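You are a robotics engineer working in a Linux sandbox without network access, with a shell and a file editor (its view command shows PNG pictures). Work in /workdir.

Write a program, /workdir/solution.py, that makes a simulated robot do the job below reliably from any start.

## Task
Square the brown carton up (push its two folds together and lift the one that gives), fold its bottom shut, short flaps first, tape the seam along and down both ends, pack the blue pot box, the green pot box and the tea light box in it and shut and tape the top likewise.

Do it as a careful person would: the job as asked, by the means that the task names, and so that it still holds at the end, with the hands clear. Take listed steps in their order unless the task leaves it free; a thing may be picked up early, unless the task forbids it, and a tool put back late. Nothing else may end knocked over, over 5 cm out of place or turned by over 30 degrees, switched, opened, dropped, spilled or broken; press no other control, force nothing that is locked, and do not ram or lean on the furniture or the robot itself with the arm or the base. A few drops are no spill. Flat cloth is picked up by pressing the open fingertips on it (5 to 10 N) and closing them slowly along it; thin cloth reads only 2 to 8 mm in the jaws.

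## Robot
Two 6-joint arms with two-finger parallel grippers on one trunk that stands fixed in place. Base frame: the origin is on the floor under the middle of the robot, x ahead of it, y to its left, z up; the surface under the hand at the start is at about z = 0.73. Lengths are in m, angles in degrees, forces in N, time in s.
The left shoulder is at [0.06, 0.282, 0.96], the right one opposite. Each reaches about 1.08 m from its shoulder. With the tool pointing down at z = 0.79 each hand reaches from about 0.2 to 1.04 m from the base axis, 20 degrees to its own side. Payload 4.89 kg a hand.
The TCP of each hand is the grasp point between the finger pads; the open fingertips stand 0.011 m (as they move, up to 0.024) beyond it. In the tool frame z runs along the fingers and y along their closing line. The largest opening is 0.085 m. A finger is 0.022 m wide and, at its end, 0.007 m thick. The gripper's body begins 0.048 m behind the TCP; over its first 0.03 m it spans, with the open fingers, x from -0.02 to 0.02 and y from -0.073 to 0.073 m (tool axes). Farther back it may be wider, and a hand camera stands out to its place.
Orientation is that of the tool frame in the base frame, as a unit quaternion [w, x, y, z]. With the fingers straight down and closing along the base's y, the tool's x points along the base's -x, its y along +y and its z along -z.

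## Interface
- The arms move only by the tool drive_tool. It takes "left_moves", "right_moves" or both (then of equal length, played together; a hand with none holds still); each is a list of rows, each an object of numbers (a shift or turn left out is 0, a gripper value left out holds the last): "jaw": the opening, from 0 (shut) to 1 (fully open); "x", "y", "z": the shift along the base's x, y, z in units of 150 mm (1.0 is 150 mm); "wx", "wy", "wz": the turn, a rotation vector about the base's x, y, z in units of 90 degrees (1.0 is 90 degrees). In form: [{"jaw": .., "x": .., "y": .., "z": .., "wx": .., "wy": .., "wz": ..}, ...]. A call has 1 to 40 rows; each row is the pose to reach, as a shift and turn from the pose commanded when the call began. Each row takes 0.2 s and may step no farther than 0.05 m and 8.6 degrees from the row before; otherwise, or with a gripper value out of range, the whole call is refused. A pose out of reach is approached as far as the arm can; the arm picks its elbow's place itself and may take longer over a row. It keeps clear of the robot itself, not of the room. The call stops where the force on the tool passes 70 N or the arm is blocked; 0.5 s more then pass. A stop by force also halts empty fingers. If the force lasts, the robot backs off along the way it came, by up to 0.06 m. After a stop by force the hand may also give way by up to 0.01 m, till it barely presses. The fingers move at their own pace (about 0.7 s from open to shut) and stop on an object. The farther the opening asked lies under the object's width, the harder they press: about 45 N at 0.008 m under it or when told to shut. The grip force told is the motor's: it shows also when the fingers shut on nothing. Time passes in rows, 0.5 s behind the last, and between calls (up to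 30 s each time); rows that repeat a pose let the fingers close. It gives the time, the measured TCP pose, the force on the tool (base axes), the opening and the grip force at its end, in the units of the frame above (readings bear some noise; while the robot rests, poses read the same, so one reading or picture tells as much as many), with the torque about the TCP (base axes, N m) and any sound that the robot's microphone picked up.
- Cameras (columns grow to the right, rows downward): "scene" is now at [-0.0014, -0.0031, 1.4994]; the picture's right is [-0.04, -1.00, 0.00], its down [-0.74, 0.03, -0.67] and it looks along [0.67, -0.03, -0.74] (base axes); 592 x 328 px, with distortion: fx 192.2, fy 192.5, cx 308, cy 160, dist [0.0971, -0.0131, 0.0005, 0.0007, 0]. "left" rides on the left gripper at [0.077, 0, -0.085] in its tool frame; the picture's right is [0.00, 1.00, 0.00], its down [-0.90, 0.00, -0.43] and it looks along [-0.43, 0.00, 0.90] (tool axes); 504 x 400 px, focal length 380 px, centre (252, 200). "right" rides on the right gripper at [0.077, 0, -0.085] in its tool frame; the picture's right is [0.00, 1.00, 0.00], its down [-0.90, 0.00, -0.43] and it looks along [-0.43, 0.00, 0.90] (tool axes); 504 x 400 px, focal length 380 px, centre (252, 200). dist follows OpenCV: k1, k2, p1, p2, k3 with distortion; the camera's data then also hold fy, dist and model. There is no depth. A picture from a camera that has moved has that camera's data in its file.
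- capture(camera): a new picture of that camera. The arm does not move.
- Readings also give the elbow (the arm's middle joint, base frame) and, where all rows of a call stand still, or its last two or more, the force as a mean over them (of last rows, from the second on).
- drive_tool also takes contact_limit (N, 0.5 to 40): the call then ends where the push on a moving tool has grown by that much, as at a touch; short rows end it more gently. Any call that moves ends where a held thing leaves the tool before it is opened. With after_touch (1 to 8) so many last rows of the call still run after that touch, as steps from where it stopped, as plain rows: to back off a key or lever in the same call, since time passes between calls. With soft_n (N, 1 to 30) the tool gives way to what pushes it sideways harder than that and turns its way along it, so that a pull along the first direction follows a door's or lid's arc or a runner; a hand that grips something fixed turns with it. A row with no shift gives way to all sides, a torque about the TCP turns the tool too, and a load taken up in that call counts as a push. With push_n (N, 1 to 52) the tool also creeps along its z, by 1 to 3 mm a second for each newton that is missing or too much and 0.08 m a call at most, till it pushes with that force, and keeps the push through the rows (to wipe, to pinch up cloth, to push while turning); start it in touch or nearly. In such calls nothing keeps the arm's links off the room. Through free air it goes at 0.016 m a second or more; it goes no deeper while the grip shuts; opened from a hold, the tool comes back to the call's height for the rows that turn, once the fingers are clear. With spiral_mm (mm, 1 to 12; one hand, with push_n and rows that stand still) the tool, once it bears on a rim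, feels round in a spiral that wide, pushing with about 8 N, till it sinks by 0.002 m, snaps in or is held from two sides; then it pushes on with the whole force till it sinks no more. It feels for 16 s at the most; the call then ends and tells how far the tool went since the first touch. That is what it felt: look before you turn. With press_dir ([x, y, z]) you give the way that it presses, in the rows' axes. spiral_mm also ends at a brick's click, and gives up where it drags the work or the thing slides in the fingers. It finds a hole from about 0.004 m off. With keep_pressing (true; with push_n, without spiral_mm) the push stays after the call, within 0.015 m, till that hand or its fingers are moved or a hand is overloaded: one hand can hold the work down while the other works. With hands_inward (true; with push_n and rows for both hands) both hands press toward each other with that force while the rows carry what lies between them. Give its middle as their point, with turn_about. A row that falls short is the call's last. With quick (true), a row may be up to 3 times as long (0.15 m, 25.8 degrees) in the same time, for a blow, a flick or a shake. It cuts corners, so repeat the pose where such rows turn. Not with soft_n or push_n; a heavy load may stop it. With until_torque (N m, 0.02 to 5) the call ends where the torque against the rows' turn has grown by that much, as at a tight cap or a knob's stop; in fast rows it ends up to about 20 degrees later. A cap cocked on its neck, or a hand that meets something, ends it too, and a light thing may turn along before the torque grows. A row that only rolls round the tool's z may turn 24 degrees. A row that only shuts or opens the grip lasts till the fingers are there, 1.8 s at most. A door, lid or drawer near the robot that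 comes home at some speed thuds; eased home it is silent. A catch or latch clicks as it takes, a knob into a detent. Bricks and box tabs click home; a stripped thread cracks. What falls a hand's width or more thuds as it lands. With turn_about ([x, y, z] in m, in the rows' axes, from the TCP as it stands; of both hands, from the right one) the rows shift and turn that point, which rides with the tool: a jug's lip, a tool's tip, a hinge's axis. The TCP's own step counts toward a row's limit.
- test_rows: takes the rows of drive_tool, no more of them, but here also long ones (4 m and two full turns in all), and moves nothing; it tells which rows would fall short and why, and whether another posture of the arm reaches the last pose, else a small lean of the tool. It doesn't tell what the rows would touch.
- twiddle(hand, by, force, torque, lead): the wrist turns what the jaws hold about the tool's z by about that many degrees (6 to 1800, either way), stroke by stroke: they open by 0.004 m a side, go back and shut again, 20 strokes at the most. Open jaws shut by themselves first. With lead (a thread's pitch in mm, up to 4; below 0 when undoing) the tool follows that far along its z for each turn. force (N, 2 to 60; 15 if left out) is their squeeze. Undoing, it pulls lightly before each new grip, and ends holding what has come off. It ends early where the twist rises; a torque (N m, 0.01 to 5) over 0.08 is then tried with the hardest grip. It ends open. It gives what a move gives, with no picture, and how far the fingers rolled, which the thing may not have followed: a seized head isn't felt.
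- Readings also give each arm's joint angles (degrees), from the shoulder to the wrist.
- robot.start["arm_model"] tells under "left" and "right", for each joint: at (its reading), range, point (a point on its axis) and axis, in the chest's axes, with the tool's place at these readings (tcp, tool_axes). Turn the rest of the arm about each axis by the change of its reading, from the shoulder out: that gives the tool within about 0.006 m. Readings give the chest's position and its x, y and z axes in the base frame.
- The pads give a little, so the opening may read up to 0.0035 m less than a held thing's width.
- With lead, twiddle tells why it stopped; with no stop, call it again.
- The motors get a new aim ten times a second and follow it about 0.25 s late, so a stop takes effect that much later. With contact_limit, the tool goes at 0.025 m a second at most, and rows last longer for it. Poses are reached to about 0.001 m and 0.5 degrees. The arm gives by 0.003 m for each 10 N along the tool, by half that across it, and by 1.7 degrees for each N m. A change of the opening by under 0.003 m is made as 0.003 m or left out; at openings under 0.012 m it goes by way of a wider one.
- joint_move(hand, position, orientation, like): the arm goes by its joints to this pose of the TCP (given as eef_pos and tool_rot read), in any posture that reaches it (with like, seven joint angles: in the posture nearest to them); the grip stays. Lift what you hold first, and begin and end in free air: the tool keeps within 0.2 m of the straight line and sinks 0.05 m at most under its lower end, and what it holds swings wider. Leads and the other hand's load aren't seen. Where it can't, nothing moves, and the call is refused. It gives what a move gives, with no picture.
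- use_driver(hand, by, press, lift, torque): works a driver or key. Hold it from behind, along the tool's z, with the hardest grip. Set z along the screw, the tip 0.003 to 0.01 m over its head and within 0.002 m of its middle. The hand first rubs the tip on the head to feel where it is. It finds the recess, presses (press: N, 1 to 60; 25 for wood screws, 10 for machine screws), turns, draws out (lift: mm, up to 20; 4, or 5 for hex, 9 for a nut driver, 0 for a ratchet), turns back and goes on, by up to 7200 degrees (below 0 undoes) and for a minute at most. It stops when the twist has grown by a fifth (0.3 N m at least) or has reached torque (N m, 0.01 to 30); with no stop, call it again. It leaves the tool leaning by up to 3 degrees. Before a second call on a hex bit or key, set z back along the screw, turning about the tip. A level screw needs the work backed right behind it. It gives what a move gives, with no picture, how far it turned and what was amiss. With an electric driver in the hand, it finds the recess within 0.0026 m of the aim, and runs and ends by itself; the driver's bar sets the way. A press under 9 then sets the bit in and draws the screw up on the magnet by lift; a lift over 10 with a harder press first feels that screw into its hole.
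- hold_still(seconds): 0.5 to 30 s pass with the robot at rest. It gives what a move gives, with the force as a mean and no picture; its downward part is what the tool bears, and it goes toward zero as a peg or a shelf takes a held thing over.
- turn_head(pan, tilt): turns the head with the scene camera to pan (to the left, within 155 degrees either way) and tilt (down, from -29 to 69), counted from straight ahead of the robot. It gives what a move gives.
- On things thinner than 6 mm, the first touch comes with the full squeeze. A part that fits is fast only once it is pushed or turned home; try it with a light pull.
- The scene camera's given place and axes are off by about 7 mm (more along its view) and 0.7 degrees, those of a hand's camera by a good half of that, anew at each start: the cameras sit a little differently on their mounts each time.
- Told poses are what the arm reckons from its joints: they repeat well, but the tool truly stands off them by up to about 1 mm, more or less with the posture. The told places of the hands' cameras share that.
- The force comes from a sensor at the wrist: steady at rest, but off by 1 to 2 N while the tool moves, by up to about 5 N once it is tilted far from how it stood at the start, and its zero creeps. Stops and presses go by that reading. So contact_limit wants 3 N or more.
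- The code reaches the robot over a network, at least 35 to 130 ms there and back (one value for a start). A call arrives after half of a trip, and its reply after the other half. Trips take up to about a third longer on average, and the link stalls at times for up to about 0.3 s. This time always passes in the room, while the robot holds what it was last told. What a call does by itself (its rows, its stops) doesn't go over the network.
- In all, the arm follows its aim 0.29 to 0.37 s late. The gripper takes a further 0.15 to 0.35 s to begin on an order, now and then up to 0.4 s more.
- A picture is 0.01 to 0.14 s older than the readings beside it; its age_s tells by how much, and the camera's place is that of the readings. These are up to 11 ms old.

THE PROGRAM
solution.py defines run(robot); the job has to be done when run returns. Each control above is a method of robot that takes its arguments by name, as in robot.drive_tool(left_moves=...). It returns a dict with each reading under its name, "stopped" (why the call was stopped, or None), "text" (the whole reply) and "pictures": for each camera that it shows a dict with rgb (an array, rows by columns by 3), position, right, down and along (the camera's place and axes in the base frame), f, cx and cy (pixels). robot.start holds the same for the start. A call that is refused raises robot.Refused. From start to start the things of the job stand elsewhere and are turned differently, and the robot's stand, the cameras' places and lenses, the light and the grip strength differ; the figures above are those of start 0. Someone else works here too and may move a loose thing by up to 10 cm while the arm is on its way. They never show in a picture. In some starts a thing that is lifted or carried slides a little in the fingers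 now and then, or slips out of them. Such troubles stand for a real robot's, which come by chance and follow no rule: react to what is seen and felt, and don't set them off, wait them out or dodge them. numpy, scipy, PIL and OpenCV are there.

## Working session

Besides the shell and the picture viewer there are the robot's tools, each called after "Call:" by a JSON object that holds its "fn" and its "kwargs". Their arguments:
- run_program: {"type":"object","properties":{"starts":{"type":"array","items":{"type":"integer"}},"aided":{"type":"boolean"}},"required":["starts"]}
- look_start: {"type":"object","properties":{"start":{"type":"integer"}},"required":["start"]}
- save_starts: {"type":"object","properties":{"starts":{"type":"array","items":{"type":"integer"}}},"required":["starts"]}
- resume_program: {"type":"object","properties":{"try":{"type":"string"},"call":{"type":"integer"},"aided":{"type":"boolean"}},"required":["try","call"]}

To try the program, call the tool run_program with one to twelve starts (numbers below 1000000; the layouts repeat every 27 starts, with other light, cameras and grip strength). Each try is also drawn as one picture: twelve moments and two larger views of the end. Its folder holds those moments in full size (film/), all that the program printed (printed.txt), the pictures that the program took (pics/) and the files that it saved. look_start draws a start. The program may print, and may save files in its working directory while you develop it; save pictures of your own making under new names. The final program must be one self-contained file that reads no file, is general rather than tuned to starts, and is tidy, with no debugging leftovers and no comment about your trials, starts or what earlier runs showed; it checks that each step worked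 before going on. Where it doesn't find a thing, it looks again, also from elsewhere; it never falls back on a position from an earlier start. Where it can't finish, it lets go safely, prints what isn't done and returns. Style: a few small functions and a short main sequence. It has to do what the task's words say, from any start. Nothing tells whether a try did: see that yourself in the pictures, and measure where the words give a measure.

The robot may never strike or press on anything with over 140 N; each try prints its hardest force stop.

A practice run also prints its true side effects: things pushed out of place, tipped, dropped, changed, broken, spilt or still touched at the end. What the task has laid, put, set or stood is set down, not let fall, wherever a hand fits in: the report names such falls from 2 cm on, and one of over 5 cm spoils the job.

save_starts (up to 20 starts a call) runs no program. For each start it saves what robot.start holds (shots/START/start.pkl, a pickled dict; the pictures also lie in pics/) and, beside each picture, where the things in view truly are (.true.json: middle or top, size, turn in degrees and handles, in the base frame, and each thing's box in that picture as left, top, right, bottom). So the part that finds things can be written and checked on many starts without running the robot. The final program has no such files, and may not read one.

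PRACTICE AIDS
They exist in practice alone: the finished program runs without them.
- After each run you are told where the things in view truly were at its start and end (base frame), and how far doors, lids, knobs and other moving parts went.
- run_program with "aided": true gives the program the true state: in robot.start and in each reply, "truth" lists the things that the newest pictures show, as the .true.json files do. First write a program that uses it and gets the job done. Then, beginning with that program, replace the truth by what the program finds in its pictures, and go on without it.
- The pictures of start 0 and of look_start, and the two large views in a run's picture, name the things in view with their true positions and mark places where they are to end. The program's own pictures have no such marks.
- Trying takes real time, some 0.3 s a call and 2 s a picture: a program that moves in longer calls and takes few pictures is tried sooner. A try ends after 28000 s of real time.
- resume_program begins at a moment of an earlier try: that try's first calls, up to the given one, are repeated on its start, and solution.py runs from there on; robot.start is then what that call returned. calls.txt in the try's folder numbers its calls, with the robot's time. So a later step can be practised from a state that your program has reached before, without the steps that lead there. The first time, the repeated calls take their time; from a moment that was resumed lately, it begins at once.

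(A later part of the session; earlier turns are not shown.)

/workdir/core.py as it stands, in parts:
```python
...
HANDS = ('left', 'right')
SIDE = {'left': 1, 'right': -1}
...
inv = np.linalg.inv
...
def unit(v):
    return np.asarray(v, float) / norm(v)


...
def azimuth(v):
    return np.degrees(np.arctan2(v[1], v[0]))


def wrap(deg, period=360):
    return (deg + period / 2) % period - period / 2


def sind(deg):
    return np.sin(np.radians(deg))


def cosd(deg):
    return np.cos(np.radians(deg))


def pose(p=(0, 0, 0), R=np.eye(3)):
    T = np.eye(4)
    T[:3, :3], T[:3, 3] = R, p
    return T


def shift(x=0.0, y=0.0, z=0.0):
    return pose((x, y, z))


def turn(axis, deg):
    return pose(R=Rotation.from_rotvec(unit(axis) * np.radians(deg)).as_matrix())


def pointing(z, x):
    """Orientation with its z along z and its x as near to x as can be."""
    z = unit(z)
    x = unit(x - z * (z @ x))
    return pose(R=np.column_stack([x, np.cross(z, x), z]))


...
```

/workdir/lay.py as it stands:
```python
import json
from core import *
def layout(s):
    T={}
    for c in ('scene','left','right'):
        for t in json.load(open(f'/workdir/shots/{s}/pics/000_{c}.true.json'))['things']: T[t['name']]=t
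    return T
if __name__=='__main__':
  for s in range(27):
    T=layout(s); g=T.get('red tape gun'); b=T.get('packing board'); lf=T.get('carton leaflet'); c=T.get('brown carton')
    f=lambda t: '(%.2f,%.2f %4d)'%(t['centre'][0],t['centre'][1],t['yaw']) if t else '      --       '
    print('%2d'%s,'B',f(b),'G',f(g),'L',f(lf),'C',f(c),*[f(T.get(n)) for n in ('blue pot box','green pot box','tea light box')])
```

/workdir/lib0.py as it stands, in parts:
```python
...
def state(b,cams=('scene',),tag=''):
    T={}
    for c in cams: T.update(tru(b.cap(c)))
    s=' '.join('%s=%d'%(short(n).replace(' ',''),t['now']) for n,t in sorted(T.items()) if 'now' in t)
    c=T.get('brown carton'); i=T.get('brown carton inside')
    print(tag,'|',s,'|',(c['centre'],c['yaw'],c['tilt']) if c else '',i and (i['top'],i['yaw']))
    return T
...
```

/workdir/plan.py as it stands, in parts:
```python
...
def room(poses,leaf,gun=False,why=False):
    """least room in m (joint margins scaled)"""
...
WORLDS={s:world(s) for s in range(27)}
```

View /workdir/tmp/m.png

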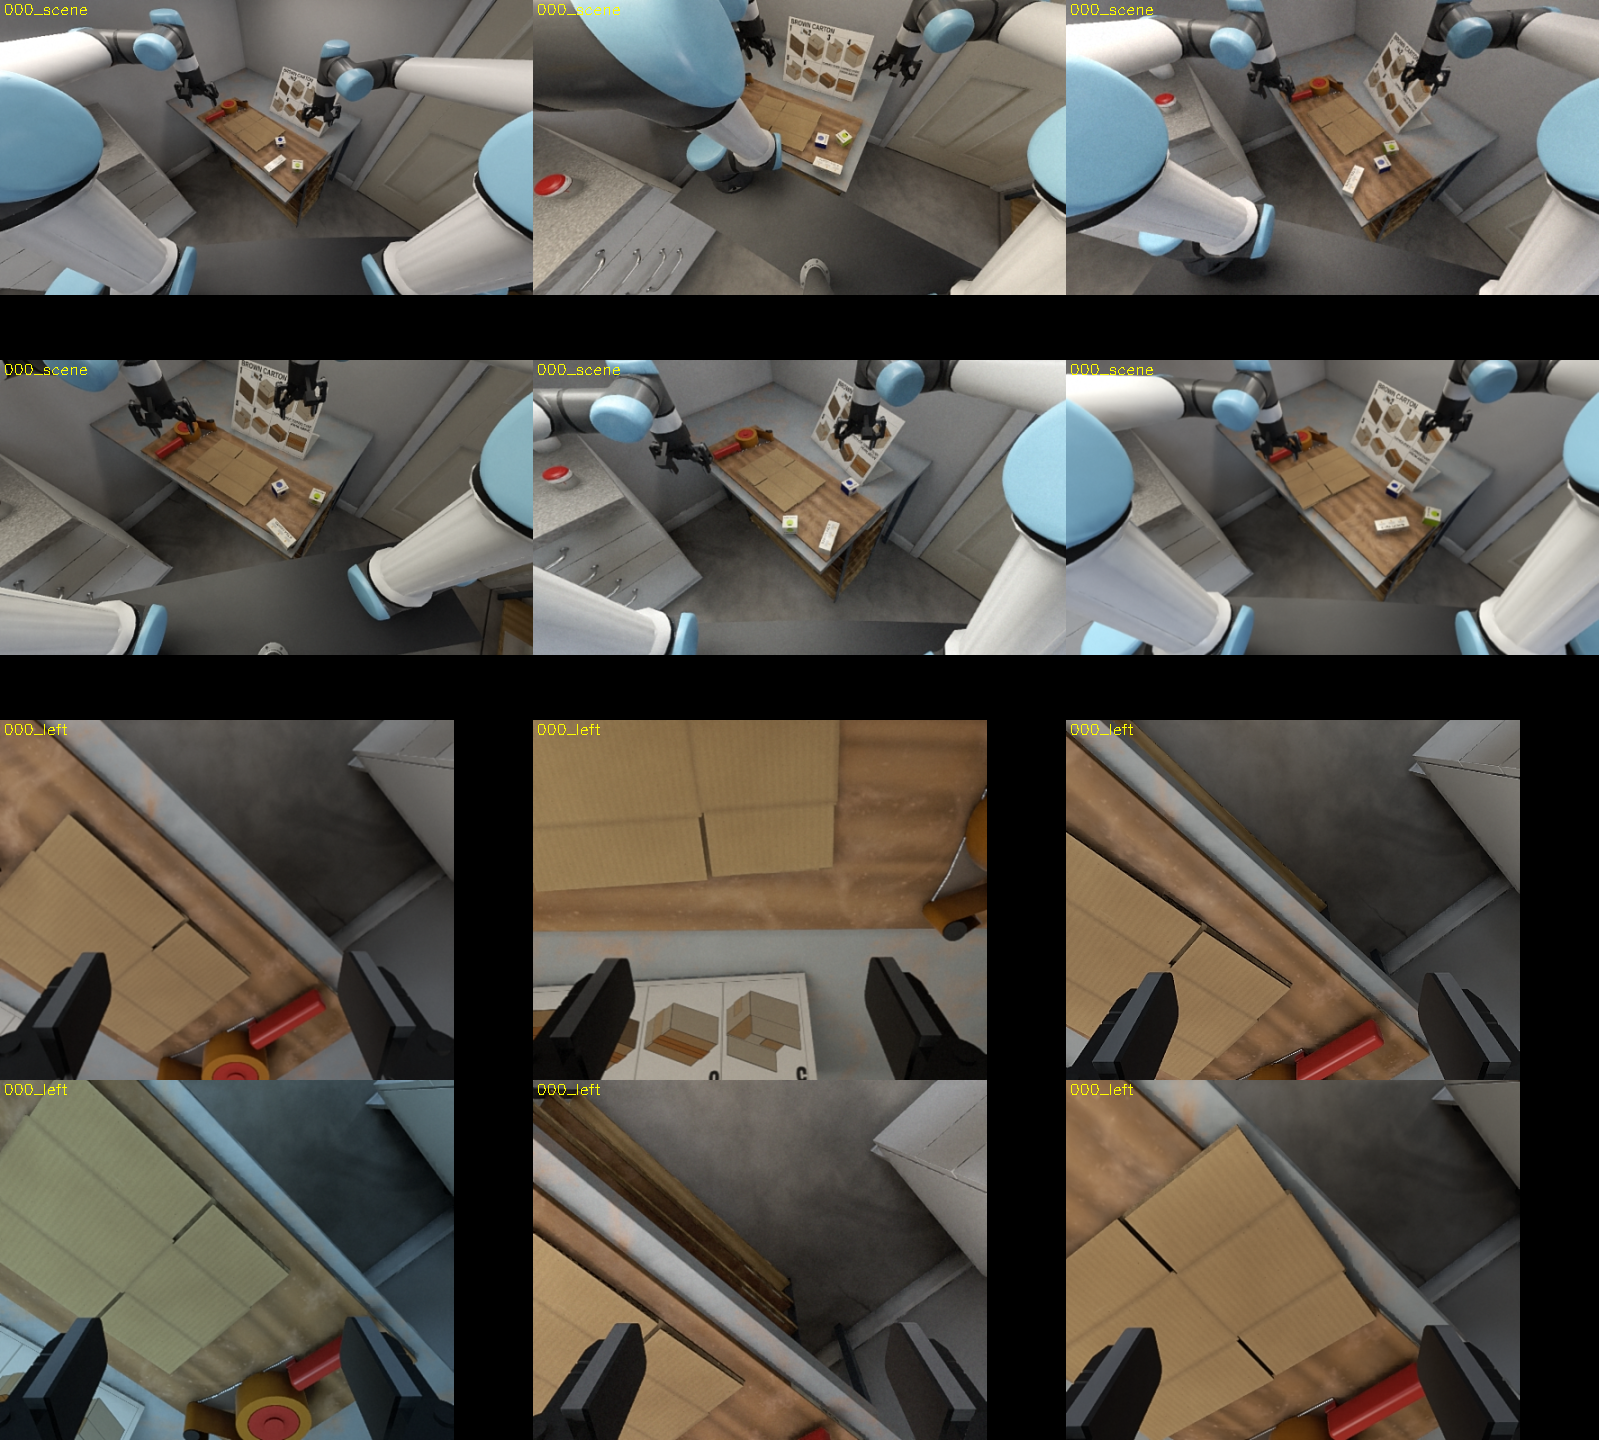

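```bash
cd /workdir && cp core.py src/a_core.py && cat > src/b_poses.py <<'E'


# ---------------------------------------------------------------- the things, and where the hands go on them
# A carton frame has its origin in the middle of the upper face, x along the seam towards the left hand's end, z up.

LENGTH, WIDTH, WALL, FLAP, CARD = 0.2, 0.14, 0.101, 0.07, 0.0035
UPRIGHT, UPENDED = 0.1072, 0.1755  # height of the upper face, with the lower flaps shut and open
FOLD_STOP = 135                    # how far the folds of the flat carton open
BOXES = {'blue pot box': (0.054, 0.054, 0.042), 'green pot box': (0.054, 0.054, 0.042),
         'tea light box': (0.12, 0.042, 0.036)}
CAMERA = pose((0.077, 0, -0.085)) @ pointing((-0.43, 0, 0.9), X)
ROLLER = np.array([0.139, -0.049, 0.0])  # in the gun's frame: x from handle to roller, z up as it lies


def raised(poses, z):
    return {h: shift(z=z) @ T for h, T in poses.items()}


def lying(flat, angle, up=0.0):
    """Frame on the diagonal of the carton that lies on its lower fold, opened by angle."""
    lifted = np.interp(angle, [0, 15, 50, 180], [0, 0, 25, 90])
    return (flat @ shift(-0.03, 0, 0.0065 + up) @ turn(Y, lifted - angle / 2)
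            @ shift(0.03 * cosd(angle / 2), 0, 0.17 * sind(angle / 2)))


def on_folds(diagonal, angle, tilt, squeeze=0.0):
    """Shut fingertips on the two folds."""
    half = 0.17 * cosd(angle / 2) + CARD * sind(angle / 2) - squeeze
    deep, lean = np.interp(angle, [110, 128], [0, 0.008]), np.interp(angle, [20, 60], [0, 12])
    return {h: diagonal @ shift(s * half, 0, s * 0.03 * sind(angle / 2) - deep) @ turn(Y, s * lean) @ turn(X, -tilt)
            @ pointing(-Z, s * X) @ shift(x=0.011, z=-0.024) for h, s in SIDE.items()}


def standing(spot):
    """Frame on the diagonal of the carton stood on its top flaps."""
    return spot @ turn(Z, 48) @ shift(z=FLAP + WALL / 2) @ turn(X, 90)


def hinge(carton, hand, long):
    """Frame on the hinge of that hand's flap, x outward."""
    if long:
        return carton @ turn(Z, 90 * SIDE[hand]) @ shift(WIDTH / 2, 0, -CARD)
    return carton @ turn(Z, 90 - 90 * SIDE[hand]) @ shift(LENGTH / 2, 0, -0.0077)


def on_flap(at, angle, lean, radius, gap=0.0, inner=False, spread=False, yaw=0, camera=1):
    """Fingertips on a flap that is folded inward by angle."""
    R = turn(Z, yaw) @ turn(Y, lean) @ pointing(-Z, camera * X)
    normal = np.array([cosd(angle), 0, sind(angle)]) * (-1 if inner else 1)
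    off = (0 if inner else CARD) + gap + abs(normal @ R[:3, :2]) @ [0.011, 0.0495 if spread else 0.007]
    tip = radius * np.array([-sind(angle), 0, cosd(angle)]) + normal * off
    return at @ pose(tip) @ R @ shift(z=-0.011 if spread else -0.024)


def on_short_flaps(carton, angle, gap=0.0):
    lean = np.interp(angle, [90, 130], [20, 10])
    return {h: on_flap(hinge(carton, h, False), angle, lean, 0.045, gap) for h in HANDS}


def in_long_flaps(carton, angle, gap=0.0):
    return {h: on_flap(hinge(carton, h, True), angle, 20, 0.042, gap, inner=True) for h in HANDS}


def under_long_flaps(carton, angle, out=0.0):
    radius, gap = np.interp(angle, [-50, -25, 10], [0.05, 0.048, 0.042]), max(0, 0.025 * sind(-angle - 20))
    return {h: on_flap(hinge(carton, h, True) @ shift(x=out), angle, 20, radius, gap) for h in HANDS}


def spanning(carton, gap):
    """The open right hand, one finger on each short flap."""
    return {'right': on_flap(hinge(carton, 'right', True), 90, -15, 0.03, gap, spread=True)}


def on_first_flap(carton, angle, gap=0.0):
    """The left hand slides down the flap as it folds it, which keeps the carton in place."""
    radius = np.interp(angle, [-30, 0, 45, 90], [0.05, 0.053, 0.04, 0.042])
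    return {'left': on_flap(hinge(carton, 'left', True) @ shift(y=0.03), angle, 40, radius, gap)}


def on_second_flap(carton, angle, yaw, gap=0.0, radius=None, along=0.05):
    radius = radius or np.interp(angle, [0, 60], [0.04, 0.045])
    at = hinge(carton, 'right', True) @ shift(y=along)
    return {'right': on_flap(at, angle, 40, radius, gap, spread=True, yaw=-yaw, camera=-1)}


def on_seam(carton, along, yaw, gap=0.0):
    """The open right hand, one finger on each long flap."""
    return on_second_flap(carton, 90, yaw, gap, 0.064, along)


def on_ends(axis, tilt, squeeze=0.0):
    """Half-open fingertips on the two end walls."""
    return {h: axis @ turn(X, tilt) @ shift(x=s * (LENGTH / 2 + CARD - squeeze)) @ turn(Y, s * 25)
            @ pointing(-Z, s * X) @ shift(x=0.011, z=-0.02) for h, s in SIDE.items()}


def gun_grip(lean, up):
    return shift(-0.065, -0.018, up) @ pointing((sind(lean), 0, -cosd(lean)), np.array([cosd(lean), 0, sind(lean)]))


GUN_TAKEN, GUN_HELD = gun_grip(40, 0.003), gun_grip(46, 0.002)  # lifted, the gun sags until it lies on the palm


def rolling(carton, along, up, pitch, aside=0.0):
    """The left hand, with the gun's roller at that place and its handle pitched up from behind."""
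    return {'left': carton @ shift(along, aside, up) @ turn(Y, pitch) @ turn(X, -90) @ pose(-ROLLER) @ GUN_HELD}


def viewing(point, along, distance, up):
    return pose(point - unit(along) * distance) @ pointing(along, up) @ inv(CAMERA)
E
cat > tmp/scan.py <<'E'
import sys,time; sys.path.insert(0,'/workdir')
exec(open('/workdir/src/a_core.py').read()+open('/workdir/src/b_poses.py').read())
import plan; from plan import room,WORLDS,layout
np.set_printoptions(precision=3,suppress=True,linewidth=200)
def flat_of(s):
    t=layout(s)['brown carton inside']; F=pose([*t['top'][:2],0.742])@turn(Z,t['yaw'])@shift(0.07,0.045)
    return F@turn(Z,180)
def wedge(B): return B@shift(0.06,0.30,0.121)
def closing(K,yaw):
    hold1,hold2=on_seam(K,0.05,yaw),on_seam(K,-0.06,yaw)
    yield 'tapeA',{**rolling(K,-0.15,-0.055,70),**hold1},True
    yield 'tapeB',{**rolling(K,-0.04,0.009,70),**hold1},True
    yield 'tapeC',{**rolling(K,0.085,0.011,120),**hold2},True
    yield 'tapeD',{**rolling(K,0.124,-0.058,145),**hold2},True
    yield 'tapeE',{**rolling(K,0.16,0.03,130),**hold2},True
    yield 'via',{**rolling(K,0,0.05,70,0.11),**hold1},True
    yield 'via2',{**rolling(K,0.25,0.06,70,0.22),**hold1},True
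    yield 'hold up',raised(hold1,0.05),False
    yield 'B-',{**on_first_flap(K,90),**on_second_flap(K,-30,yaw,0.02)},False
    yield 'B- up',raised(on_second_flap(K,-30,yaw,0.02),0.07),False
    yield 'hold',{**on_first_flap(K,90),**hold1},False
    yield 'span',{**on_first_flap(K,90),**spanning(K,-0.012)},False
    yield 'span up',{**on_first_flap(K,-30,0.02),**spanning(K,0.09)},False
    yield 'short',on_short_flaps(K,133),False
    yield 'short up',raised(on_short_flaps(K,0,0.025),0.05),False
def worst(gen,leaf,floor=-9):
    w=(9,'')
    for n,p,g in gen:
        r=room(p,leaf,g,True)
        if r==-1: r=(-1,'')
        if r[0]<w[0]: w=(r[0],n+':'+r[1])
        if w[0]<=floor: break
    return w
if __name__=='__main__':
  for s in range(27):
    B,leaf=WORLDS[s]; C=flat_of(s); r=inv(B)@C; o='%2d C(%5.2f %5.2f %4d)'%(s,*r[:2,3],wrap(azimuth(r[:3,0])+180))
    for tilt in (45,30):
        def g():
            for a in (0,60,135): yield 'o%d'%a,on_folds(lying(C,a),a,tilt,-0.02*(a==0)),False
        o+=' %d:%s'%(tilt,worst(g(),leaf))
    print(o)
E
python3 tmp/scan.py
```

```text
 0 C(-0.04  0.02   -2) 45:(0.036, 'o0:left low w3') 30:(0.058, 'o0:left low w3')
 1 C( 0.06 -0.03    3) 45:(-1, 'o0:left unreach') 30:(0.012, 'o0:left lim2')
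 2 C(-0.00 -0.01    0) 45:(0.036, 'o0:left low w3') 30:(0.058, 'o0:left low w3')
 3 C(-0.03  0.02    3) 45:(0.036, 'o0:left low w3') 30:(0.058, 'o0:left low w3')
 4 C( 0.03 -0.04    3) 45:(0.036, 'o0:left low w3') 30:(0.058, 'o0:left low w3')
 5 C(-0.01 -0.02  -27) 45:(0.036, 'o0:left low w3') 30:(0.058, 'o0:left low w3')
 6 C(-0.00 -0.01    0) 45:(0.036, 'o0:left low w3') 30:(0.058, 'o0:left low w3')
 7 C( 0.02 -0.00  -20) 45:(0.036, 'o0:left low w3') 30:(0.058, 'o0:left low w3')
 8 C( 0.00 -0.01    0) 45:(0.036, 'o0:left low w3') 30:(0.058, 'o0:left low w3')
 9 C(-0.00 -0.01    0) 45:(0.036, 'o0:left low w3') 30:(0.058, 'o0:left low w3')
10 C(-0.00 -0.01    0) 45:(0.036, 'o0:left low w3') 30:(0.058, 'o0:left low w3')
11 C( 0.04 -0.08    4) 45:(0.036, 'o0:left low w3') 30:(0.058, 'o0:left low w3')
12 C(-0.00 -0.01    0) 45:(0.036, 'o0:left low w3') 30:(0.058, 'o0:left low w3')
13 C( 0.00 -0.01    0) 45:(0.036, 'o0:left low w3') 30:(0.058, 'o0:left low w3')
14 C(-0.01 -0.03   23) 45:(0.036, 'o0:left low w3') 30:(0.058, 'o0:left low w3')
15 C( 0.00 -0.01    0) 45:(0.036, 'o0:left low w3') 30:(0.058, 'o0:left low w3')
16 C(-0.00 -0.01    0) 45:(0.036, 'o0:left low w3') 30:(0.058, 'o0:left low w3')
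17 C( 0.02 -0.05    6) 45:(0.036, 'o0:left low w3') 30:(0.058, 'o0:left low w3')
18 C(-0.00 -0.01    0) 45:(0.036, 'o0:left low w3') 30:(0.058, 'o0:left low w3')
19 C(-0.03 -0.06    9) 45:(0.036, 'o0:left low w3') 30:(0.058, 'o0:left low w3')
20 C( 0.00 -0.01    0) 45:(0.036, 'o0:left low w3') 30:(0.058, 'o0:left low w3')
21 C( 0.00 -0.01    0) 45:(0.036, 'o0:left low w3') 30:(0.058, 'o0:left low w3')
22 C( 0.00 -0.01    0) 45:(0.036, 'o0:left low w3') 30:(0.058, 'o0:left low w3')
23 C( 0.00 -0.01    0) 45:(0.036, 'o0:left low w3') 30:(0.058, 'o0:left low w3')
24 C(-0.00 -0.01    0) 45:(0.036, 'o0:left low w3') 30:(0.058, 'o0:left low w3')
25 C(-0.07 -0.02   80) 45:(-0.005, 'o0:right leaf cam') 30:(0.002, 'o0:right leaf w1')
26 C(-0.00 -0.02  -11) 45:(0.036, 'o0:left low w3') 30:(0.058, 'o0:left low w3')
```

```bash
cd /workdir && cat > tmp/scan2.py <<'E'
exec(open('/workdir/tmp/scan.py').read().split("if __name__")[0])
import itertools
def standup(S,tilt):
    yield 'stand',on_folds(standing(S),135,tilt),False
    yield 'stand up',on_folds(shift(z=0.05)@standing(S),135,tilt),False
    yield 'stand open',on_folds(standing(S),60,tilt,-0.01),False
def turnover(S,t0):
    for z,t,d in ((0.0735,t0,-0.03),(0.0735,t0+90,-0.03),(0.125,t0,0),(0.125,t0+90,0),(0.125,t0+45,0),(0.22,t0+45,-0.04)):
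        yield 'turn%d'%(t-t0),on_ends(S@shift(z=z),t,d),False
def packing(S):
    K=S@shift(z=UPRIGHT)
    yield 'splay',in_long_flaps(K,-100),False
    yield 'splay in',raised(in_long_flaps(K,0,0.016),0.05),False
    yield 'unsplay',under_long_flaps(K,-50,0.035),False
    yield 'unsplay up',raised(under_long_flaps(K,-50,0.035),0.06),False
def spot(B,u,v,d): return B@shift(u,v)@turn(Z,180+d)
if __name__=='__main__':
  for s in map(int,sys.argv[1:]):
    B,leaf=WORLDS[s]; print('start',s,B[:2,3])
    for u,v,d in itertools.product((0.0,0.04),(-0.07,-0.02,0.05) if s==1 else (-0.07,-0.02),(-20,0,15) if s!=1 else (-45,-30,-15,0,15)):
        S=spot(B,u,v,d)
        st=max((worst(standup(S,t),leaf),t) for t in (45,30,15))
        bo=max((worst(closing(S@shift(z=UPENDED),y),leaf),y) for y in (20,35,50))
        to=max((worst(closing(S@shift(z=UPRIGHT),y),leaf),y) for y in (20,35,50))
        tu=max((worst(turnover(S,t),leaf),t) for t in (-70,-60,-45,-30,-20))
        f=lambda w: '%6.3f %-24s%4d'%(w[0][0],w[0][1].replace('right','R').replace('left','L'),w[1])
        print('%5.2f %5.2f %3d'%(u,v,d),f(st),f(bo),f(to),f(tu),worst(packing(S),leaf))
E
time python3 tmp/scan2.py 4 0 10 1
```

```text
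start 4 [0.631 0.116]
 0.00 -0.07 -20  0.100 stand open:R leaf w1      45  0.025 tapeB:gun-knuckle         20  0.025 tapeB:gun-knuckle         20  0.030 turn0:upper-w3           -60 (0.095, 'splay in:w3-w3')
 0.00 -0.07   0  0.089 stand up:R far            45  0.025 tapeB:gun-knuckle         20  0.025 tapeB:gun-knuckle         20  0.055 turn0:L lim5             -45 (0.095, 'splay in:w3-w3')
 0.00 -0.07  15  0.002 stand up:R far            45  0.013 tapeB:gun-knuckle         35  0.014 tapeA:w3-elbow            20  0.089 turn0:L low w3           -45 (0.042, 'unsplay up:right far')
 0.00 -0.02 -20  0.079 stand open:R leaf w1      45  0.009 tapeD:L far               35  0.017 B-:R leaf w1              20  0.038 turn45:L lim5            -70 (0.076, 'unsplay:right leaf cam')
 0.00 -0.02   0  0.075 stand up:R far            45  0.025 tapeB:gun-knuckle         20  0.025 tapeB:gun-knuckle         20  0.052 turn0:R low w2           -60 (0.066, 'unsplay:right leaf cam')
 0.00 -0.02  15 -1.000 stand:R unreach           30  0.003 tapeB:gun-w2              50  0.010 tapeB:gun-w2              35  0.079 turn90:L far             -45 (0.012, 'unsplay up:right far')
 0.04 -0.07 -20  0.107 stand open:R leaf w1      45  0.025 tapeB:gun-knuckle         20  0.025 tapeB:gun-knuckle         20  0.028 turn0:upper-w3           -60 (0.095, 'splay in:w3-w3')
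 0.04 -0.07   0  0.095 stand open:R leaf w1      45  0.025 tapeB:gun-knuckle         20  0.025 tapeB:gun-knuckle         20  0.074 turn0:L lim5             -45 (0.095, 'splay in:w3-w3')
 0.04 -0.07  15  0.077 stand up:R far            45  0.013 tapeB:gun-knuckle         35  0.025 tapeA:w3-elbow            20  0.089 turn0:L low w3           -45 (0.095, 'splay in:w3-w3')
 0.04 -0.02 -20  0.088 stand open:R leaf w1      45  0.025 tapeB:gun-knuckle         20  0.025 tapeB:gun-knuckle         20  0.045 turn0:R sing             -70 (0.075, 'unsplay:right leaf cam')
 0.04 -0.02   0  0.080 stand open:R leaf w1      45  0.025 tapeB:gun-knuckle         20  0.025 tapeB:gun-knuckle         20  0.053 turn0:R low w2           -60 (0.065, 'unsplay:right leaf cam')
 0.04 -0.02  15  0.063 stand up:R far            45  0.004 tapeB:gun-w2              50  0.008 tapeB:gun-w2              35  0.084 turn90:R leaf w3         -45 (0.076, 'unsplay:right leaf cam')
start 0 [0.781 0.109]
 0.00 -0.07 -20 -1.000 stand:L unreach           45 -1.000 tapeD:L unreach           50 -1.000 tapeD:L unreach           50 -1.000 turn90:L unreach         -20 (0.063, 'splay in:right far')
 0.00 -0.07   0 -1.000 stand:R unreach           45 -1.000 span up:R unreach         50  0.008 B- up:R far               35 -1.000 turn90:L unreach         -20 (-1, 'splay:right unreach')
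 0.00 -0.07  15 -1.000 stand:R unreach           45 -1.000 tapeA:R unreach           20 -1.000 tapeA:R unreach           20 -0.026 turn0:R low w2           -70 (-1, 'splay:right unreach')
 0.00 -0.02 -20 -1.000 stand:L unreach           45 -1.000 tapeC:L unreach           50 -1.000 tapeD:L unreach           50 -1.000 turn90:L unreach         -20 (0.042, 'splay in:right far')
 0.00 -0.02   0 -1.000 stand:L unreach           45 -1.000 tapeA:R unreach           20 -0.000 B-:R leaf w1              50 -1.000 turn90:L unreach         -20 (-1, 'splay:right unreach')
 0.00 -0.02  15 -1.000 stand:R unreach           45 -1.000 tapeA:R unreach           35 -1.000 tapeA:R unreach           20 -1.000 turn90:L unreach         -20 (-1, 'splay:right unreach')
 0.04 -0.07 -20 -1.000 stand:L unreach           45 -1.000 tapeD:L unreach           50 -1.000 tapeD:L unreach           50 -1.000 turn90:L unreach         -20 (0.094, 'unsplay:right leaf cam')
 0.04 -0.07   0 -1.000 stand:R unreach           45  0.013 tapeB:gun-knuckle         35  0.013 tapeB:gun-knuckle         35 -0.010 turn0:R low w2           -70 (-1, 'unsplay up:right unreach')
 0.04 -0.07  15 -1.000 stand:R unreach           45 -0.029 B- up:R far               50  0.000 tapeB:gun-w2              50  0.020 turn0:R low w2           -60 (-1, 'splay:right unreach')
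 0.04 -0.02 -20 -1.000 stand:L unreach           45 -1.000 tapeD:L unreach           50 -1.000 tapeD:L unreach           50 -1.000 turn90:L unreach         -20 (0.049, 'unsplay:right leaf cam')
 0.04 -0.02   0 -1.000 stand:L unreach           45 -0.008 short up:L far            50  0.008 B-:R leaf w1              35 -1.000 turn90:L unreach         -20 (-1, 'unsplay:right unreach')
 0.04 -0.02  15 -1.000 stand:R unreach           45 -1.000 tapeA:R unreach           20 -1.000 tapeA:R unreach           20 -0.027 turn0:R low w2           -70 (-1, 'splay:right unreach')
start 10 [0.719 0.207]
 0.00 -0.07 -20 -0.009 stand up:R far            45 -1.000 tapeD:L unreach           50 -1.000 tapeD:L unreach           50 -1.000 turn90:L unreach         -20 (0.05, 'splay in:right far')
 0.00 -0.07   0 -1.000 stand:R unreach           45 -1.000 tapeA:R unreach           20 -1.000 span up:R unreach         50  0.003 turn0:R low w2           -70 (-1, 'splay:right unreach')
 0.00 -0.07  15 -1.000 stand:R unreach           45 -1.000 tapeA:R unreach           20 -1.000 tapeA:R unreach           20  0.025 turn90:L far             -45 (-1, 'splay:right unreach')
 0.00 -0.02 -20 -1.000 stand:R unreach           45 -1.000 tapeD:L unreach           50 -1.000 tapeD:L unreach           50 -1.000 turn90:L unreach         -20 (0.035, 'splay in:right far')
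 0.00 -0.02   0 -1.000 stand:R unreach           45 -1.000 tapeA:R unreach           20 -1.000 tapeA:R unreach           20 -1.000 turn90:L unreach         -20 (-1, 'splay:right unreach')
 0.00 -0.02  15 -1.000 stand:R unreach           45 -1.000 tapeA:R unreach           35 -1.000 tapeA:R unreach           20  0.022 turn0:R low w2           -60 (-1, 'splay:right unreach')
 0.04 -0.07 -20  0.073 stand up:R far            45 -1.000 tapeD:L unreach           50 -1.000 tapeD:L unreach           50  0.039 turn90:L far             -60 (0.093, 'unsplay:right leaf w1')
 0.04 -0.07   0 -1.000 stand:R unreach           45 -0.002 span up:R far             50  0.013 tapeB:gun-knuckle         35 -0.004 turn90:L far             -45 (-1, 'unsplay up:right unreach')
 0.04 -0.07  15 -1.000 stand:R unreach           45 -0.000 B- up:R far               50  0.003 tapeB:gun-w2              50  0.071 turn90:L far             -45 (-1, 'splay:right unreach')
 0.04 -0.02 -20  0.021 stand up:L far            45 -1.000 tapeD:L unreach           50 -1.000 tapeD:L unreach           50 -0.004 turn90:L far             -70 (0.068, 'unsplay:right leaf cam')
 0.04 -0.02   0 -1.000 stand:R unreach           45  0.004 span up:R far             50 -0.004 B-:R leaf w1              35  0.025 turn90:L far             -60 (-1, 'unsplay:right unreach')
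 0.04 -0.02  15 -1.000 stand:R unreach           45 -1.000 tapeA:R unreach           20 -0.004 B-:R leaf w1              50  0.022 turn0:R low w2           -60 (-1, 'splay:right unreach')
start 1 [0.422 0.474]
 0.00 -0.07 -45 -1.000 stand:R unreach           30 -1.000 tapeA:L unreach           50 -1.000 tapeA:L unreach           50 -0.056 turn0:upper-w3           -30 (0.013, 'splay in:right far')
 0.00 -0.07 -30 -1.000 stand:R unreach           45 -1.000 tapeA:L unreach           50 -1.000 tapeA:L unreach           50 -0.069 turn0:upper-w3           -30 (-1, 'splay:left unreach')
 0.00 -0.07 -15 -1.000 stand:R unreach           45 -1.000 tapeB:L unreach           50 -1.000 tapeB:L unreach           50 -0.022 turn45:upper-w3          -70 (-1, 'splay:left unreach')
 0.00 -0.07   0 -1.000 stand:R unreach           45 -1.000 tapeA:R unreach           50 -1.000 tapeB:L unreach           50  0.037 turn0:upper-w3           -45 (-1, 'splay:left unreach')
 0.00 -0.07  15 -1.000 stand:R unreach           45 -1.000 tapeA:R unreach           50 -1.000 tapeA:R unreach           50  0.041 turn0:L lim2             -45 (-1, 'splay:left unreach')
 0.00 -0.02 -45 -1.000 stand:R unreach           45 -1.000 tapeA:L unreach           50 -1.000 tapeA:L unreach           50 -0.051 turn0:upper-w1           -45 (-1, 'splay in:right unreach')
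 0.00 -0.02 -30 -1.000 stand:R unreach           45 -1.000 tapeA:L unreach           50 -1.000 tapeA:L unreach           50 -0.058 turn0:upper-w3           -70 (-1, 'splay:right unreach')
 0.00 -0.02 -15 -1.000 stand:R unreach           45 -1.000 tapeB:L unreach           50 -1.000 tapeB:L unreach           50  0.000 turn0:L lim5             -20 (-1, 'splay:left unreach')
 0.00 -0.02   0 -1.000 stand:R unreach           45 -1.000 tapeA:R unreach           50 -1.000 tapeA:R unreach           50  0.046 turn0:upper-w3           -45 (-1, 'splay:left unreach')
 0.00 -0.02  15 -1.000 stand:R unreach           45 -1.000 tapeA:R unreach           50 -1.000 tapeA:R unreach           50  0.014 turn0:R low w2           -60 (-1, 'splay:left unreach')
 0.00  0.05 -45 -1.000 stand:R unreach           45 -1.000 tapeA:L unreach           50 -1.000 tapeA:L unreach           50 -0.075 turn0:upper-w3           -30 (-1, 'splay:right unreach')
 0.00  0.05 -30 -1.000 stand:R unreach           45 -1.000 tapeA:L unreach           50 -1.000 tapeA:L unreach           50 -0.088 turn0:upper-w2           -60 (-1, 'splay:right unreach')
 0.00  0.05 -15 -1.000 stand:R unreach           45 -1.000 tapeA:R unreach           50 -1.000 tapeA:R unreach           50  0.018 turn90:L leaf w2         -20 (-1, 'splay:right unreach')
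 0.00  0.05   0 -1.000 stand:R unreach           45 -1.000 tapeA:R unreach           50 -1.000 tapeA:R unreach           50  0.018 turn0:R low w2           -60 (-1, 'splay:right unreach')
 0.00  0.05  15 -1.000 stand:R unreach           45 -1.000 tapeA:R unreach           50 -1.000 tapeA:R unreach           50 -0.030 turn0:R low w2           -70 (-1, 'splay:right unreach')
 0.04 -0.07 -45  0.054 stand up:R far            45 -1.000 tapeA:L unreach           50 -1.000 tapeA:L unreach           50 -0.075 turn0:upper-w3           -30 (0.022, 'splay in:elbow-elbow')
 0.04 -0.07 -30 -1.000 stand:R unreach           45 -1.000 tapeA:L unreach           50 -1.000 tapeA:L unreach           50 -0.049 turn0:upper-w3           -30 (-1, 'splay:left unreach')
 0.04 -0.07 -15 -1.000 stand:R unreach           45 -1.000 tapeB:L unreach           50 -1.000 tapeB:L unreach           50  0.006 turn0:upper-w3           -45 (-1, 'splay:left unreach')
 0.04 -0.07   0 -1.000 stand:R unreach           45 -1.000 via:L unreach             50 -1.000 via:L unreach             50  0.065 turn45:upper-knuckle     -45 (-1, 'splay:left unreach')
 0.04 -0.07  15 -1.000 stand:R unreach           45 -1.000 tapeA:R unreach           50 -1.000 via2:L unreach            50  0.010 turn0:L lim2             -45 (-1, 'splay:left unreach')
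 0.04 -0.02 -45 -1.000 stand:R unreach           30 -1.000 tapeA:L unreach           50 -1.000 tapeA:L unreach           50 -0.066 turn0:upper-w3           -45 (0.039, 'splay in:right far')
 0.04 -0.02 -30 -1.000 stand:R unreach           45 -1.000 tapeA:L unreach           50 -1.000 tapeA:L unreach           50 -0.047 turn0:upper-w3           -30 (-1, 'splay in:right unreach')
 0.04 -0.02 -15 -1.000 stand:R unreach           45 -1.000 tapeB:L unreach           50 -1.000 tapeB:L unreach           50  0.017 turn0:L lim5             -20 (-1, 'splay:left unreach')
 0.04 -0.02   0 -1.000 stand:R unreach           45 -1.000 via:L unreach             50 -1.000 via:L unreach             50  0.047 turn90:L low w3          -20 (-1, 'splay:left unreach')
 0.04 -0.02  15 -1.000 stand:R unreach           45 -1.000 tapeA:R unreach           50 -1.000 tapeA:R unreach           50  0.012 turn0:L lim2             -45 (-1, 'splay:left unreach')
 0.04  0.05 -45 -1.000 stand:R unreach           45 -1.000 tapeA:L unreach           50 -1.000 tapeA:L unreach           50 -0.087 turn0:upper-w3           -30 (-1, 'splay in:right unreach')
 0.04  0.05 -30 -1.000 stand:R unreach           45 -1.000 tapeB:L unreach           50 -1.000 tapeB:L unreach           50 -0.042 turn90:L leaf w2         -20 (-1, 'splay:right unreach')
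 0.04  0.05 -15 -1.000 stand:R unreach           45 -1.000 via:L unreach             50 -1.000 via:L unreach             50 -0.000 turn0:upper-w2           -60 (-1, 'splay:right unreach')
 0.04  0.05   0 -1.000 stand:R unreach           45 -1.000 tapeA:R unreach           50 -1.000 tapeA:R unreach           50  0.039 turn90:R leaf w3         -30 (-1, 'splay:right unreach')
 0.04  0.05  15 -1.000 stand:R unreach           45 -1.000 tapeA:R unreach           50 -1.000 tapeA:R unreach           50 -1.000 turn90:R unreach         -20 (-1, 'splay:right unreach')
real	0m8.465s
user	0m8.300s
sys	0m0.050s
```

```bash
cd /workdir && cat > tmp/scan3.py <<'E'
exec(open('/workdir/tmp/scan2.py').read().split("if __name__")[0])
far=pose([5,5,5])
def best(S,leaf):
    pk=worst(packing(S),leaf,0)
    if pk[0]<=0: return pk
    w=pk
    for f in (lambda: max(worst(standup(S,t),leaf,0) for t in (45,30)),lambda: max(worst(turnover(S,t),leaf,0) for t in (-70,-60,-45,-30,-20)),
              lambda: max(worst(closing(S@shift(z=UPENDED),y),leaf,0) for y in (20,35,50)),lambda: max(worst(closing(S@shift(z=UPRIGHT),y),leaf,0) for y in (20,35,50))):
        w=min(w,f())
        if w[0]<=0: break
    return w
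if __name__=='__main__':
  for hd in map(int,sys.argv[1:]):
    print('heading',hd); ys=np.arange(0.45,-0.16,-0.05)
    print('    ',*['%9.2f'%y for y in ys])
    for x in np.arange(0.8,0.34,-0.05):
        o='%.2f'%x
        for y in ys:
            w=best(pose([x,y,0.742])@turn(Z,hd),far); o+=' %9s'%(('%d'%(w[0]*1000)) if w[0]>0 else w[1].split(':')[0][:6]+w[1].split(':')[1][0])
        print(o)
E
(python3 tmp/scan3.py 30 45 60 > tmp/o1.txt & python3 tmp/scan3.py 75 90 > tmp/o2.txt; wait); cat tmp/o1.txt tmp/o2.txt
```

```text
Traceback (most recent call last):
Traceback (most recent call last):
  File "/workdir/tmp/scan3.py", line 1, in <module>
    exec(open('/workdir/tmp/scan2.py').read().split("if __name__")[0])
    ~~~~^^^^^^^^^^^^^^^^^^^^^^^^^^^^^^^^^^^^^^^^^^^^^^^^^^^^^^^^^^^^^^
  File "<string>", line 1
    exec(open('/workdir/tmp/scan.py').read().split("
                                                   ^
SyntaxError: unterminated string literal (detected at line 1)
  File "/workdir/tmp/scan3.py", line 1, in <module>
    exec(open('/workdir/tmp/scan2.py').read().split("if __name__")[0])
    ~~~~^^^^^^^^^^^^^^^^^^^^^^^^^^^^^^^^^^^^^^^^^^^^^^^^^^^^^^^^^^^^^^
  File "<string>", line 1
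    exec(open('/workdir/tmp/scan.py').read().split("
                                                   ^
SyntaxError: unterminated string literal (detected at line 1)
```

```bash
cd /workdir && sed -i "1s/.*/import sys; sys.path.insert(0,'\/workdir\/tmp'); from scan import */" tmp/scan2.py && sed -i "1s/.*/import sys; sys.path.insert(0,'\/workdir\/tmp'); from scan2 import */" tmp/scan3.py && export OMP_NUM_THREADS=1; (python3 tmp/scan3.py 30 45 60 > tmp/o1.txt & python3 tmp/scan3.py 75 90 > tmp/o2.txt; wait); cat tmp/o1.txt tmp/o2.txt
```

```text
heading 30
          0.45      0.40      0.35      0.30      0.25      0.20      0.15      0.10      0.05      0.00     -0.05     -0.10     -0.15
0.80    splayr    splayr    splayr    splayr    splayr    splayr    splayr   splay r   unsplar    standl    standl    standl    standl
0.75    splayr    splayr    splayr    splayr    splayr   splay r    standl    standl    standl    standl    standl    standl    standl
0.70    splayr    splayr    splayr    splayr   splay r    standr    standl    standl    standl    standl    standl    standl    standl
0.65    splayr    splayr   splay r   splay r    tapeDl    tapeDl    tapeDl        25   turn90l    standl    standl    standl    standl
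0.60    splayr   splay r   splay r     spanr   span ur        25        25        25   turn90l        25   turn90l    standl    standl
0.55   splay r   splay r    turn0u    turn0u    turn0u         6        25        25         1        25        25        25   turn90l
0.50   splay r    turn0u    turn0u    turn0u   turn90r   turn90r      vial        25        25        25        25        25         9
0.45    turn0u    turn0u    turn0u    turn0u    turn0u   turn90r      vial      vial        22        25        25        15   turn90r
0.40    turn0u    turn0u    turn0u    turn0u    turn0u    turn0u      vial      vial   span ul        15   turn90l   turn90r   turn90r
0.35    turn0u    turn0u    turn0u    splayl    splayl    splayl   unsplal   unsplal     via2l     via2l   turn90r   turn90r    turn0l
heading 45
          0.45      0.40      0.35      0.30      0.25      0.20      0.15      0.10      0.05      0.00     -0.05     -0.10     -0.15
0.80    splayr    splayr    splayr    splayr    splayr    splayr    splayr    splayr    splayr    splayr    splayr   unsplar   unsplar
0.75    splayr    splayr    splayr    splayr    splayr    splayr    splayr    splayr   unsplar   unsplar   unsplar    standl    standl
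0.70    splayr    splayr    splayr    splayr    splayr    splayr   unsplar    standr   stand l    standl    standl    standl    standl
0.65    splayr    splayr    splayr    splayr   splay r    standr   stand r        25   turn90l    turn0r    turn0r   stand l    standl
0.60    splayr    splayr    splayr   splay r    standr        25        25        25        25        25        13    turn0r    turn0r
0.55    splayr    splayr   splay r    standr      vial        25        25        25        25        25        18    tapeBg    tapeAw
0.50    splayr   splay r   stand r      vial      vial      vial   span ul        18        25        25        19    tapeAw    tapeAw
0.45   splay r    standr    turn0u    tapeBl      vial      vial     via2l     via2l     via2l     via2l        14    tapeAw    tapeAw
0.40    standr    turn0u   unsplal    splayl    splayl   unsplal   unsplal     via2l     via2l     via2l     via2l    tapeAw    turn0l
0.35    turn0u    splayl    splayl    splayl    splayl    splayl    splayl   unsplal     via2l     via2l     via2l    turn0l    turn0l
heading 60
          0.45      0.40      0.35      0.30      0.25      0.20      0.15      0.10      0.05      0.00     -0.05     -0.10     -0.15
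0.80    splayr    splayr    splayr    splayr    splayr    splayr    splayr    splayr    splayr    splayr    splayr    splayr    splayr
0.75    splayr    splayr    splayr    splayr    splayr    splayr    splayr    splayr    splayr    splayr    splayr   unsplar   unsplar
0.70    splayr    splayr    splayr    splayr    splayr    splayr    splayr    splayr   unsplar   unsplar   unsplar   stand r    standl
0.65    splayr    splayr    splayr    splayr    splayr    splayr   unsplar   unsplar    tapeAw    tapeAw    tapeAw   turn90l    turn0r
0.60    splayr    splayr    splayr    splayr    splayr   unsplar    standr         2    tapeBg    tapeAw    tapeAw    tapeAw    tapeAw
0.55    splayr    splayr    splayr    splayr   unsplar        11     via2l        10         3    tapeAw    tapeAw    tapeAw    tapeAw
0.50    splayr    splayr    splayr    standr     via2l     via2l     via2l     via2l    tapeAw    tapeAw    tapeAw    tapeAw    tapeAw
0.45    splayr    splayr   unsplal   unsplal   unsplal   unsplal     via2l     via2l     via2l    tapeAw    tapeAw    tapeAw    turn0r
0.40    splayr    splayl    splayl    splayl    splayl    splayl   unsplal     via2l     via2l    tapeAw    tapeAw    turn0r    turn0r
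0.35    splayl    splayl    splayl    splayl    splayl    splayl    splayl     via2l     via2l    tapeAw    tapeAw    turn0r    turn0r
heading 75
          0.45      0.40      0.35      0.30      0.25      0.20      0.15      0.10      0.05      0.00     -0.05     -0.10     -0.15
0.80    splayr    splayr    splayr    splayr    splayr    splayr    splayr    splayr    splayr    splayr    splayr    splayr    splayr
0.75    splayr    splayr    splayr    splayr    splayr    splayr    splayr    splayr    splayr    splayr    splayr    splayr    splayr
0.70    splayr    splayr    splayr    splayr    splayr    splayr    splayr    splayr    splayr    splayr   unsplar   unsplar   unsplar
0.65    splayr    splayr    splayr    splayr    splayr    splayr    splayr    splayr   unsplar   unsplar   unsplar    tapeAw    tapeAl
0.60    splayr    splayr    splayr    splayr    splayr    splayr   unsplar   unsplar    standr    tapeAg    tapeAw    tapeAw    tapeAw
0.55    splayr    splayr    splayr    splayr    splayr   unsplar   unsplar    tapeAw    tapeAw    tapeAw    tapeBw    tapeAw    tapeAw
0.50    splayr    splayr    splayr    splayr   unsplar   stand r    tapeAw    tapeAw    tapeAw    tapeAw    tapeAw    tapeAw    tapeAw
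0.45    splayr    splayl    splayl    splayl   unsplal    tapeBg    tapeAw    tapeAw    tapeAw    tapeAw    tapeAw    tapeAw    tapeAw
0.40    splayl    splayl    splayl    splayl    splayl   unsplal    tapeAw    tapeAw    tapeAw    tapeAw    tapeAw    turn0r    turn0r
0.35    splayl    splayl    splayl    splayl    splayl    splayl    tapeAw    tapeAw    tapeAw    tapeAw    turn0r    turn0r    turn0r
heading 90
          0.45      0.40      0.35      0.30      0.25      0.20      0.15      0.10      0.05      0.00     -0.05     -0.10     -0.15
0.80    splayr    splayr    splayr    splayr    splayr    splayr    splayr    splayr    splayr    splayr    splayr    splayr    splayr
0.75    splayr    splayr    splayr    splayr    splayr    splayr    splayr    splayr    splayr    splayr    splayr    splayr    splayr
0.70    splayr    splayr    splayr    splayr    splayr    splayr    splayr    splayr    splayr    splayr    splayr    splayr    splayw
0.65    splayr    splayr    splayr    splayr    splayr    splayr    splayr    splayr    splayr   unsplar   unsplar   unsplaw   unsplaw
0.60    splayr    splayr    splayr    splayr    splayr    splayr    splayr    splayr   unsplar   unsplar   stand r   unsplaw   unsplaw
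0.55    splayr    splayr    splayr    splayr    splayr    splayr   unsplar   unsplar   stand r    tapeAw    tapeAw    tapeAl   unsplaw
0.50    splayr    splayr    splayr    splayr    splayr   unsplar   unsplar    tapeAw    tapeAw    tapeAw    tapeAw    tapeAw    tapeAl
0.45    splayl    splayl    splayl    splayr   unsplar   unsplar    tapeAw    tapeAw    tapeBw    tapeAw    tapeAw    tapeAw    tapeAl
0.40    splayl    splayl    splayl    splayl   unsplal    tapeAw    tapeAw    tapeAw    tapeBw    tapeBw    tapeAw    tapeAf    tapeAl
0.35    splayl    splayl    splayl    splayl    splayl    turn0l    turn0l    turn0l    turn0l    tapeAw    turn0r    turn0r    turn0r
```

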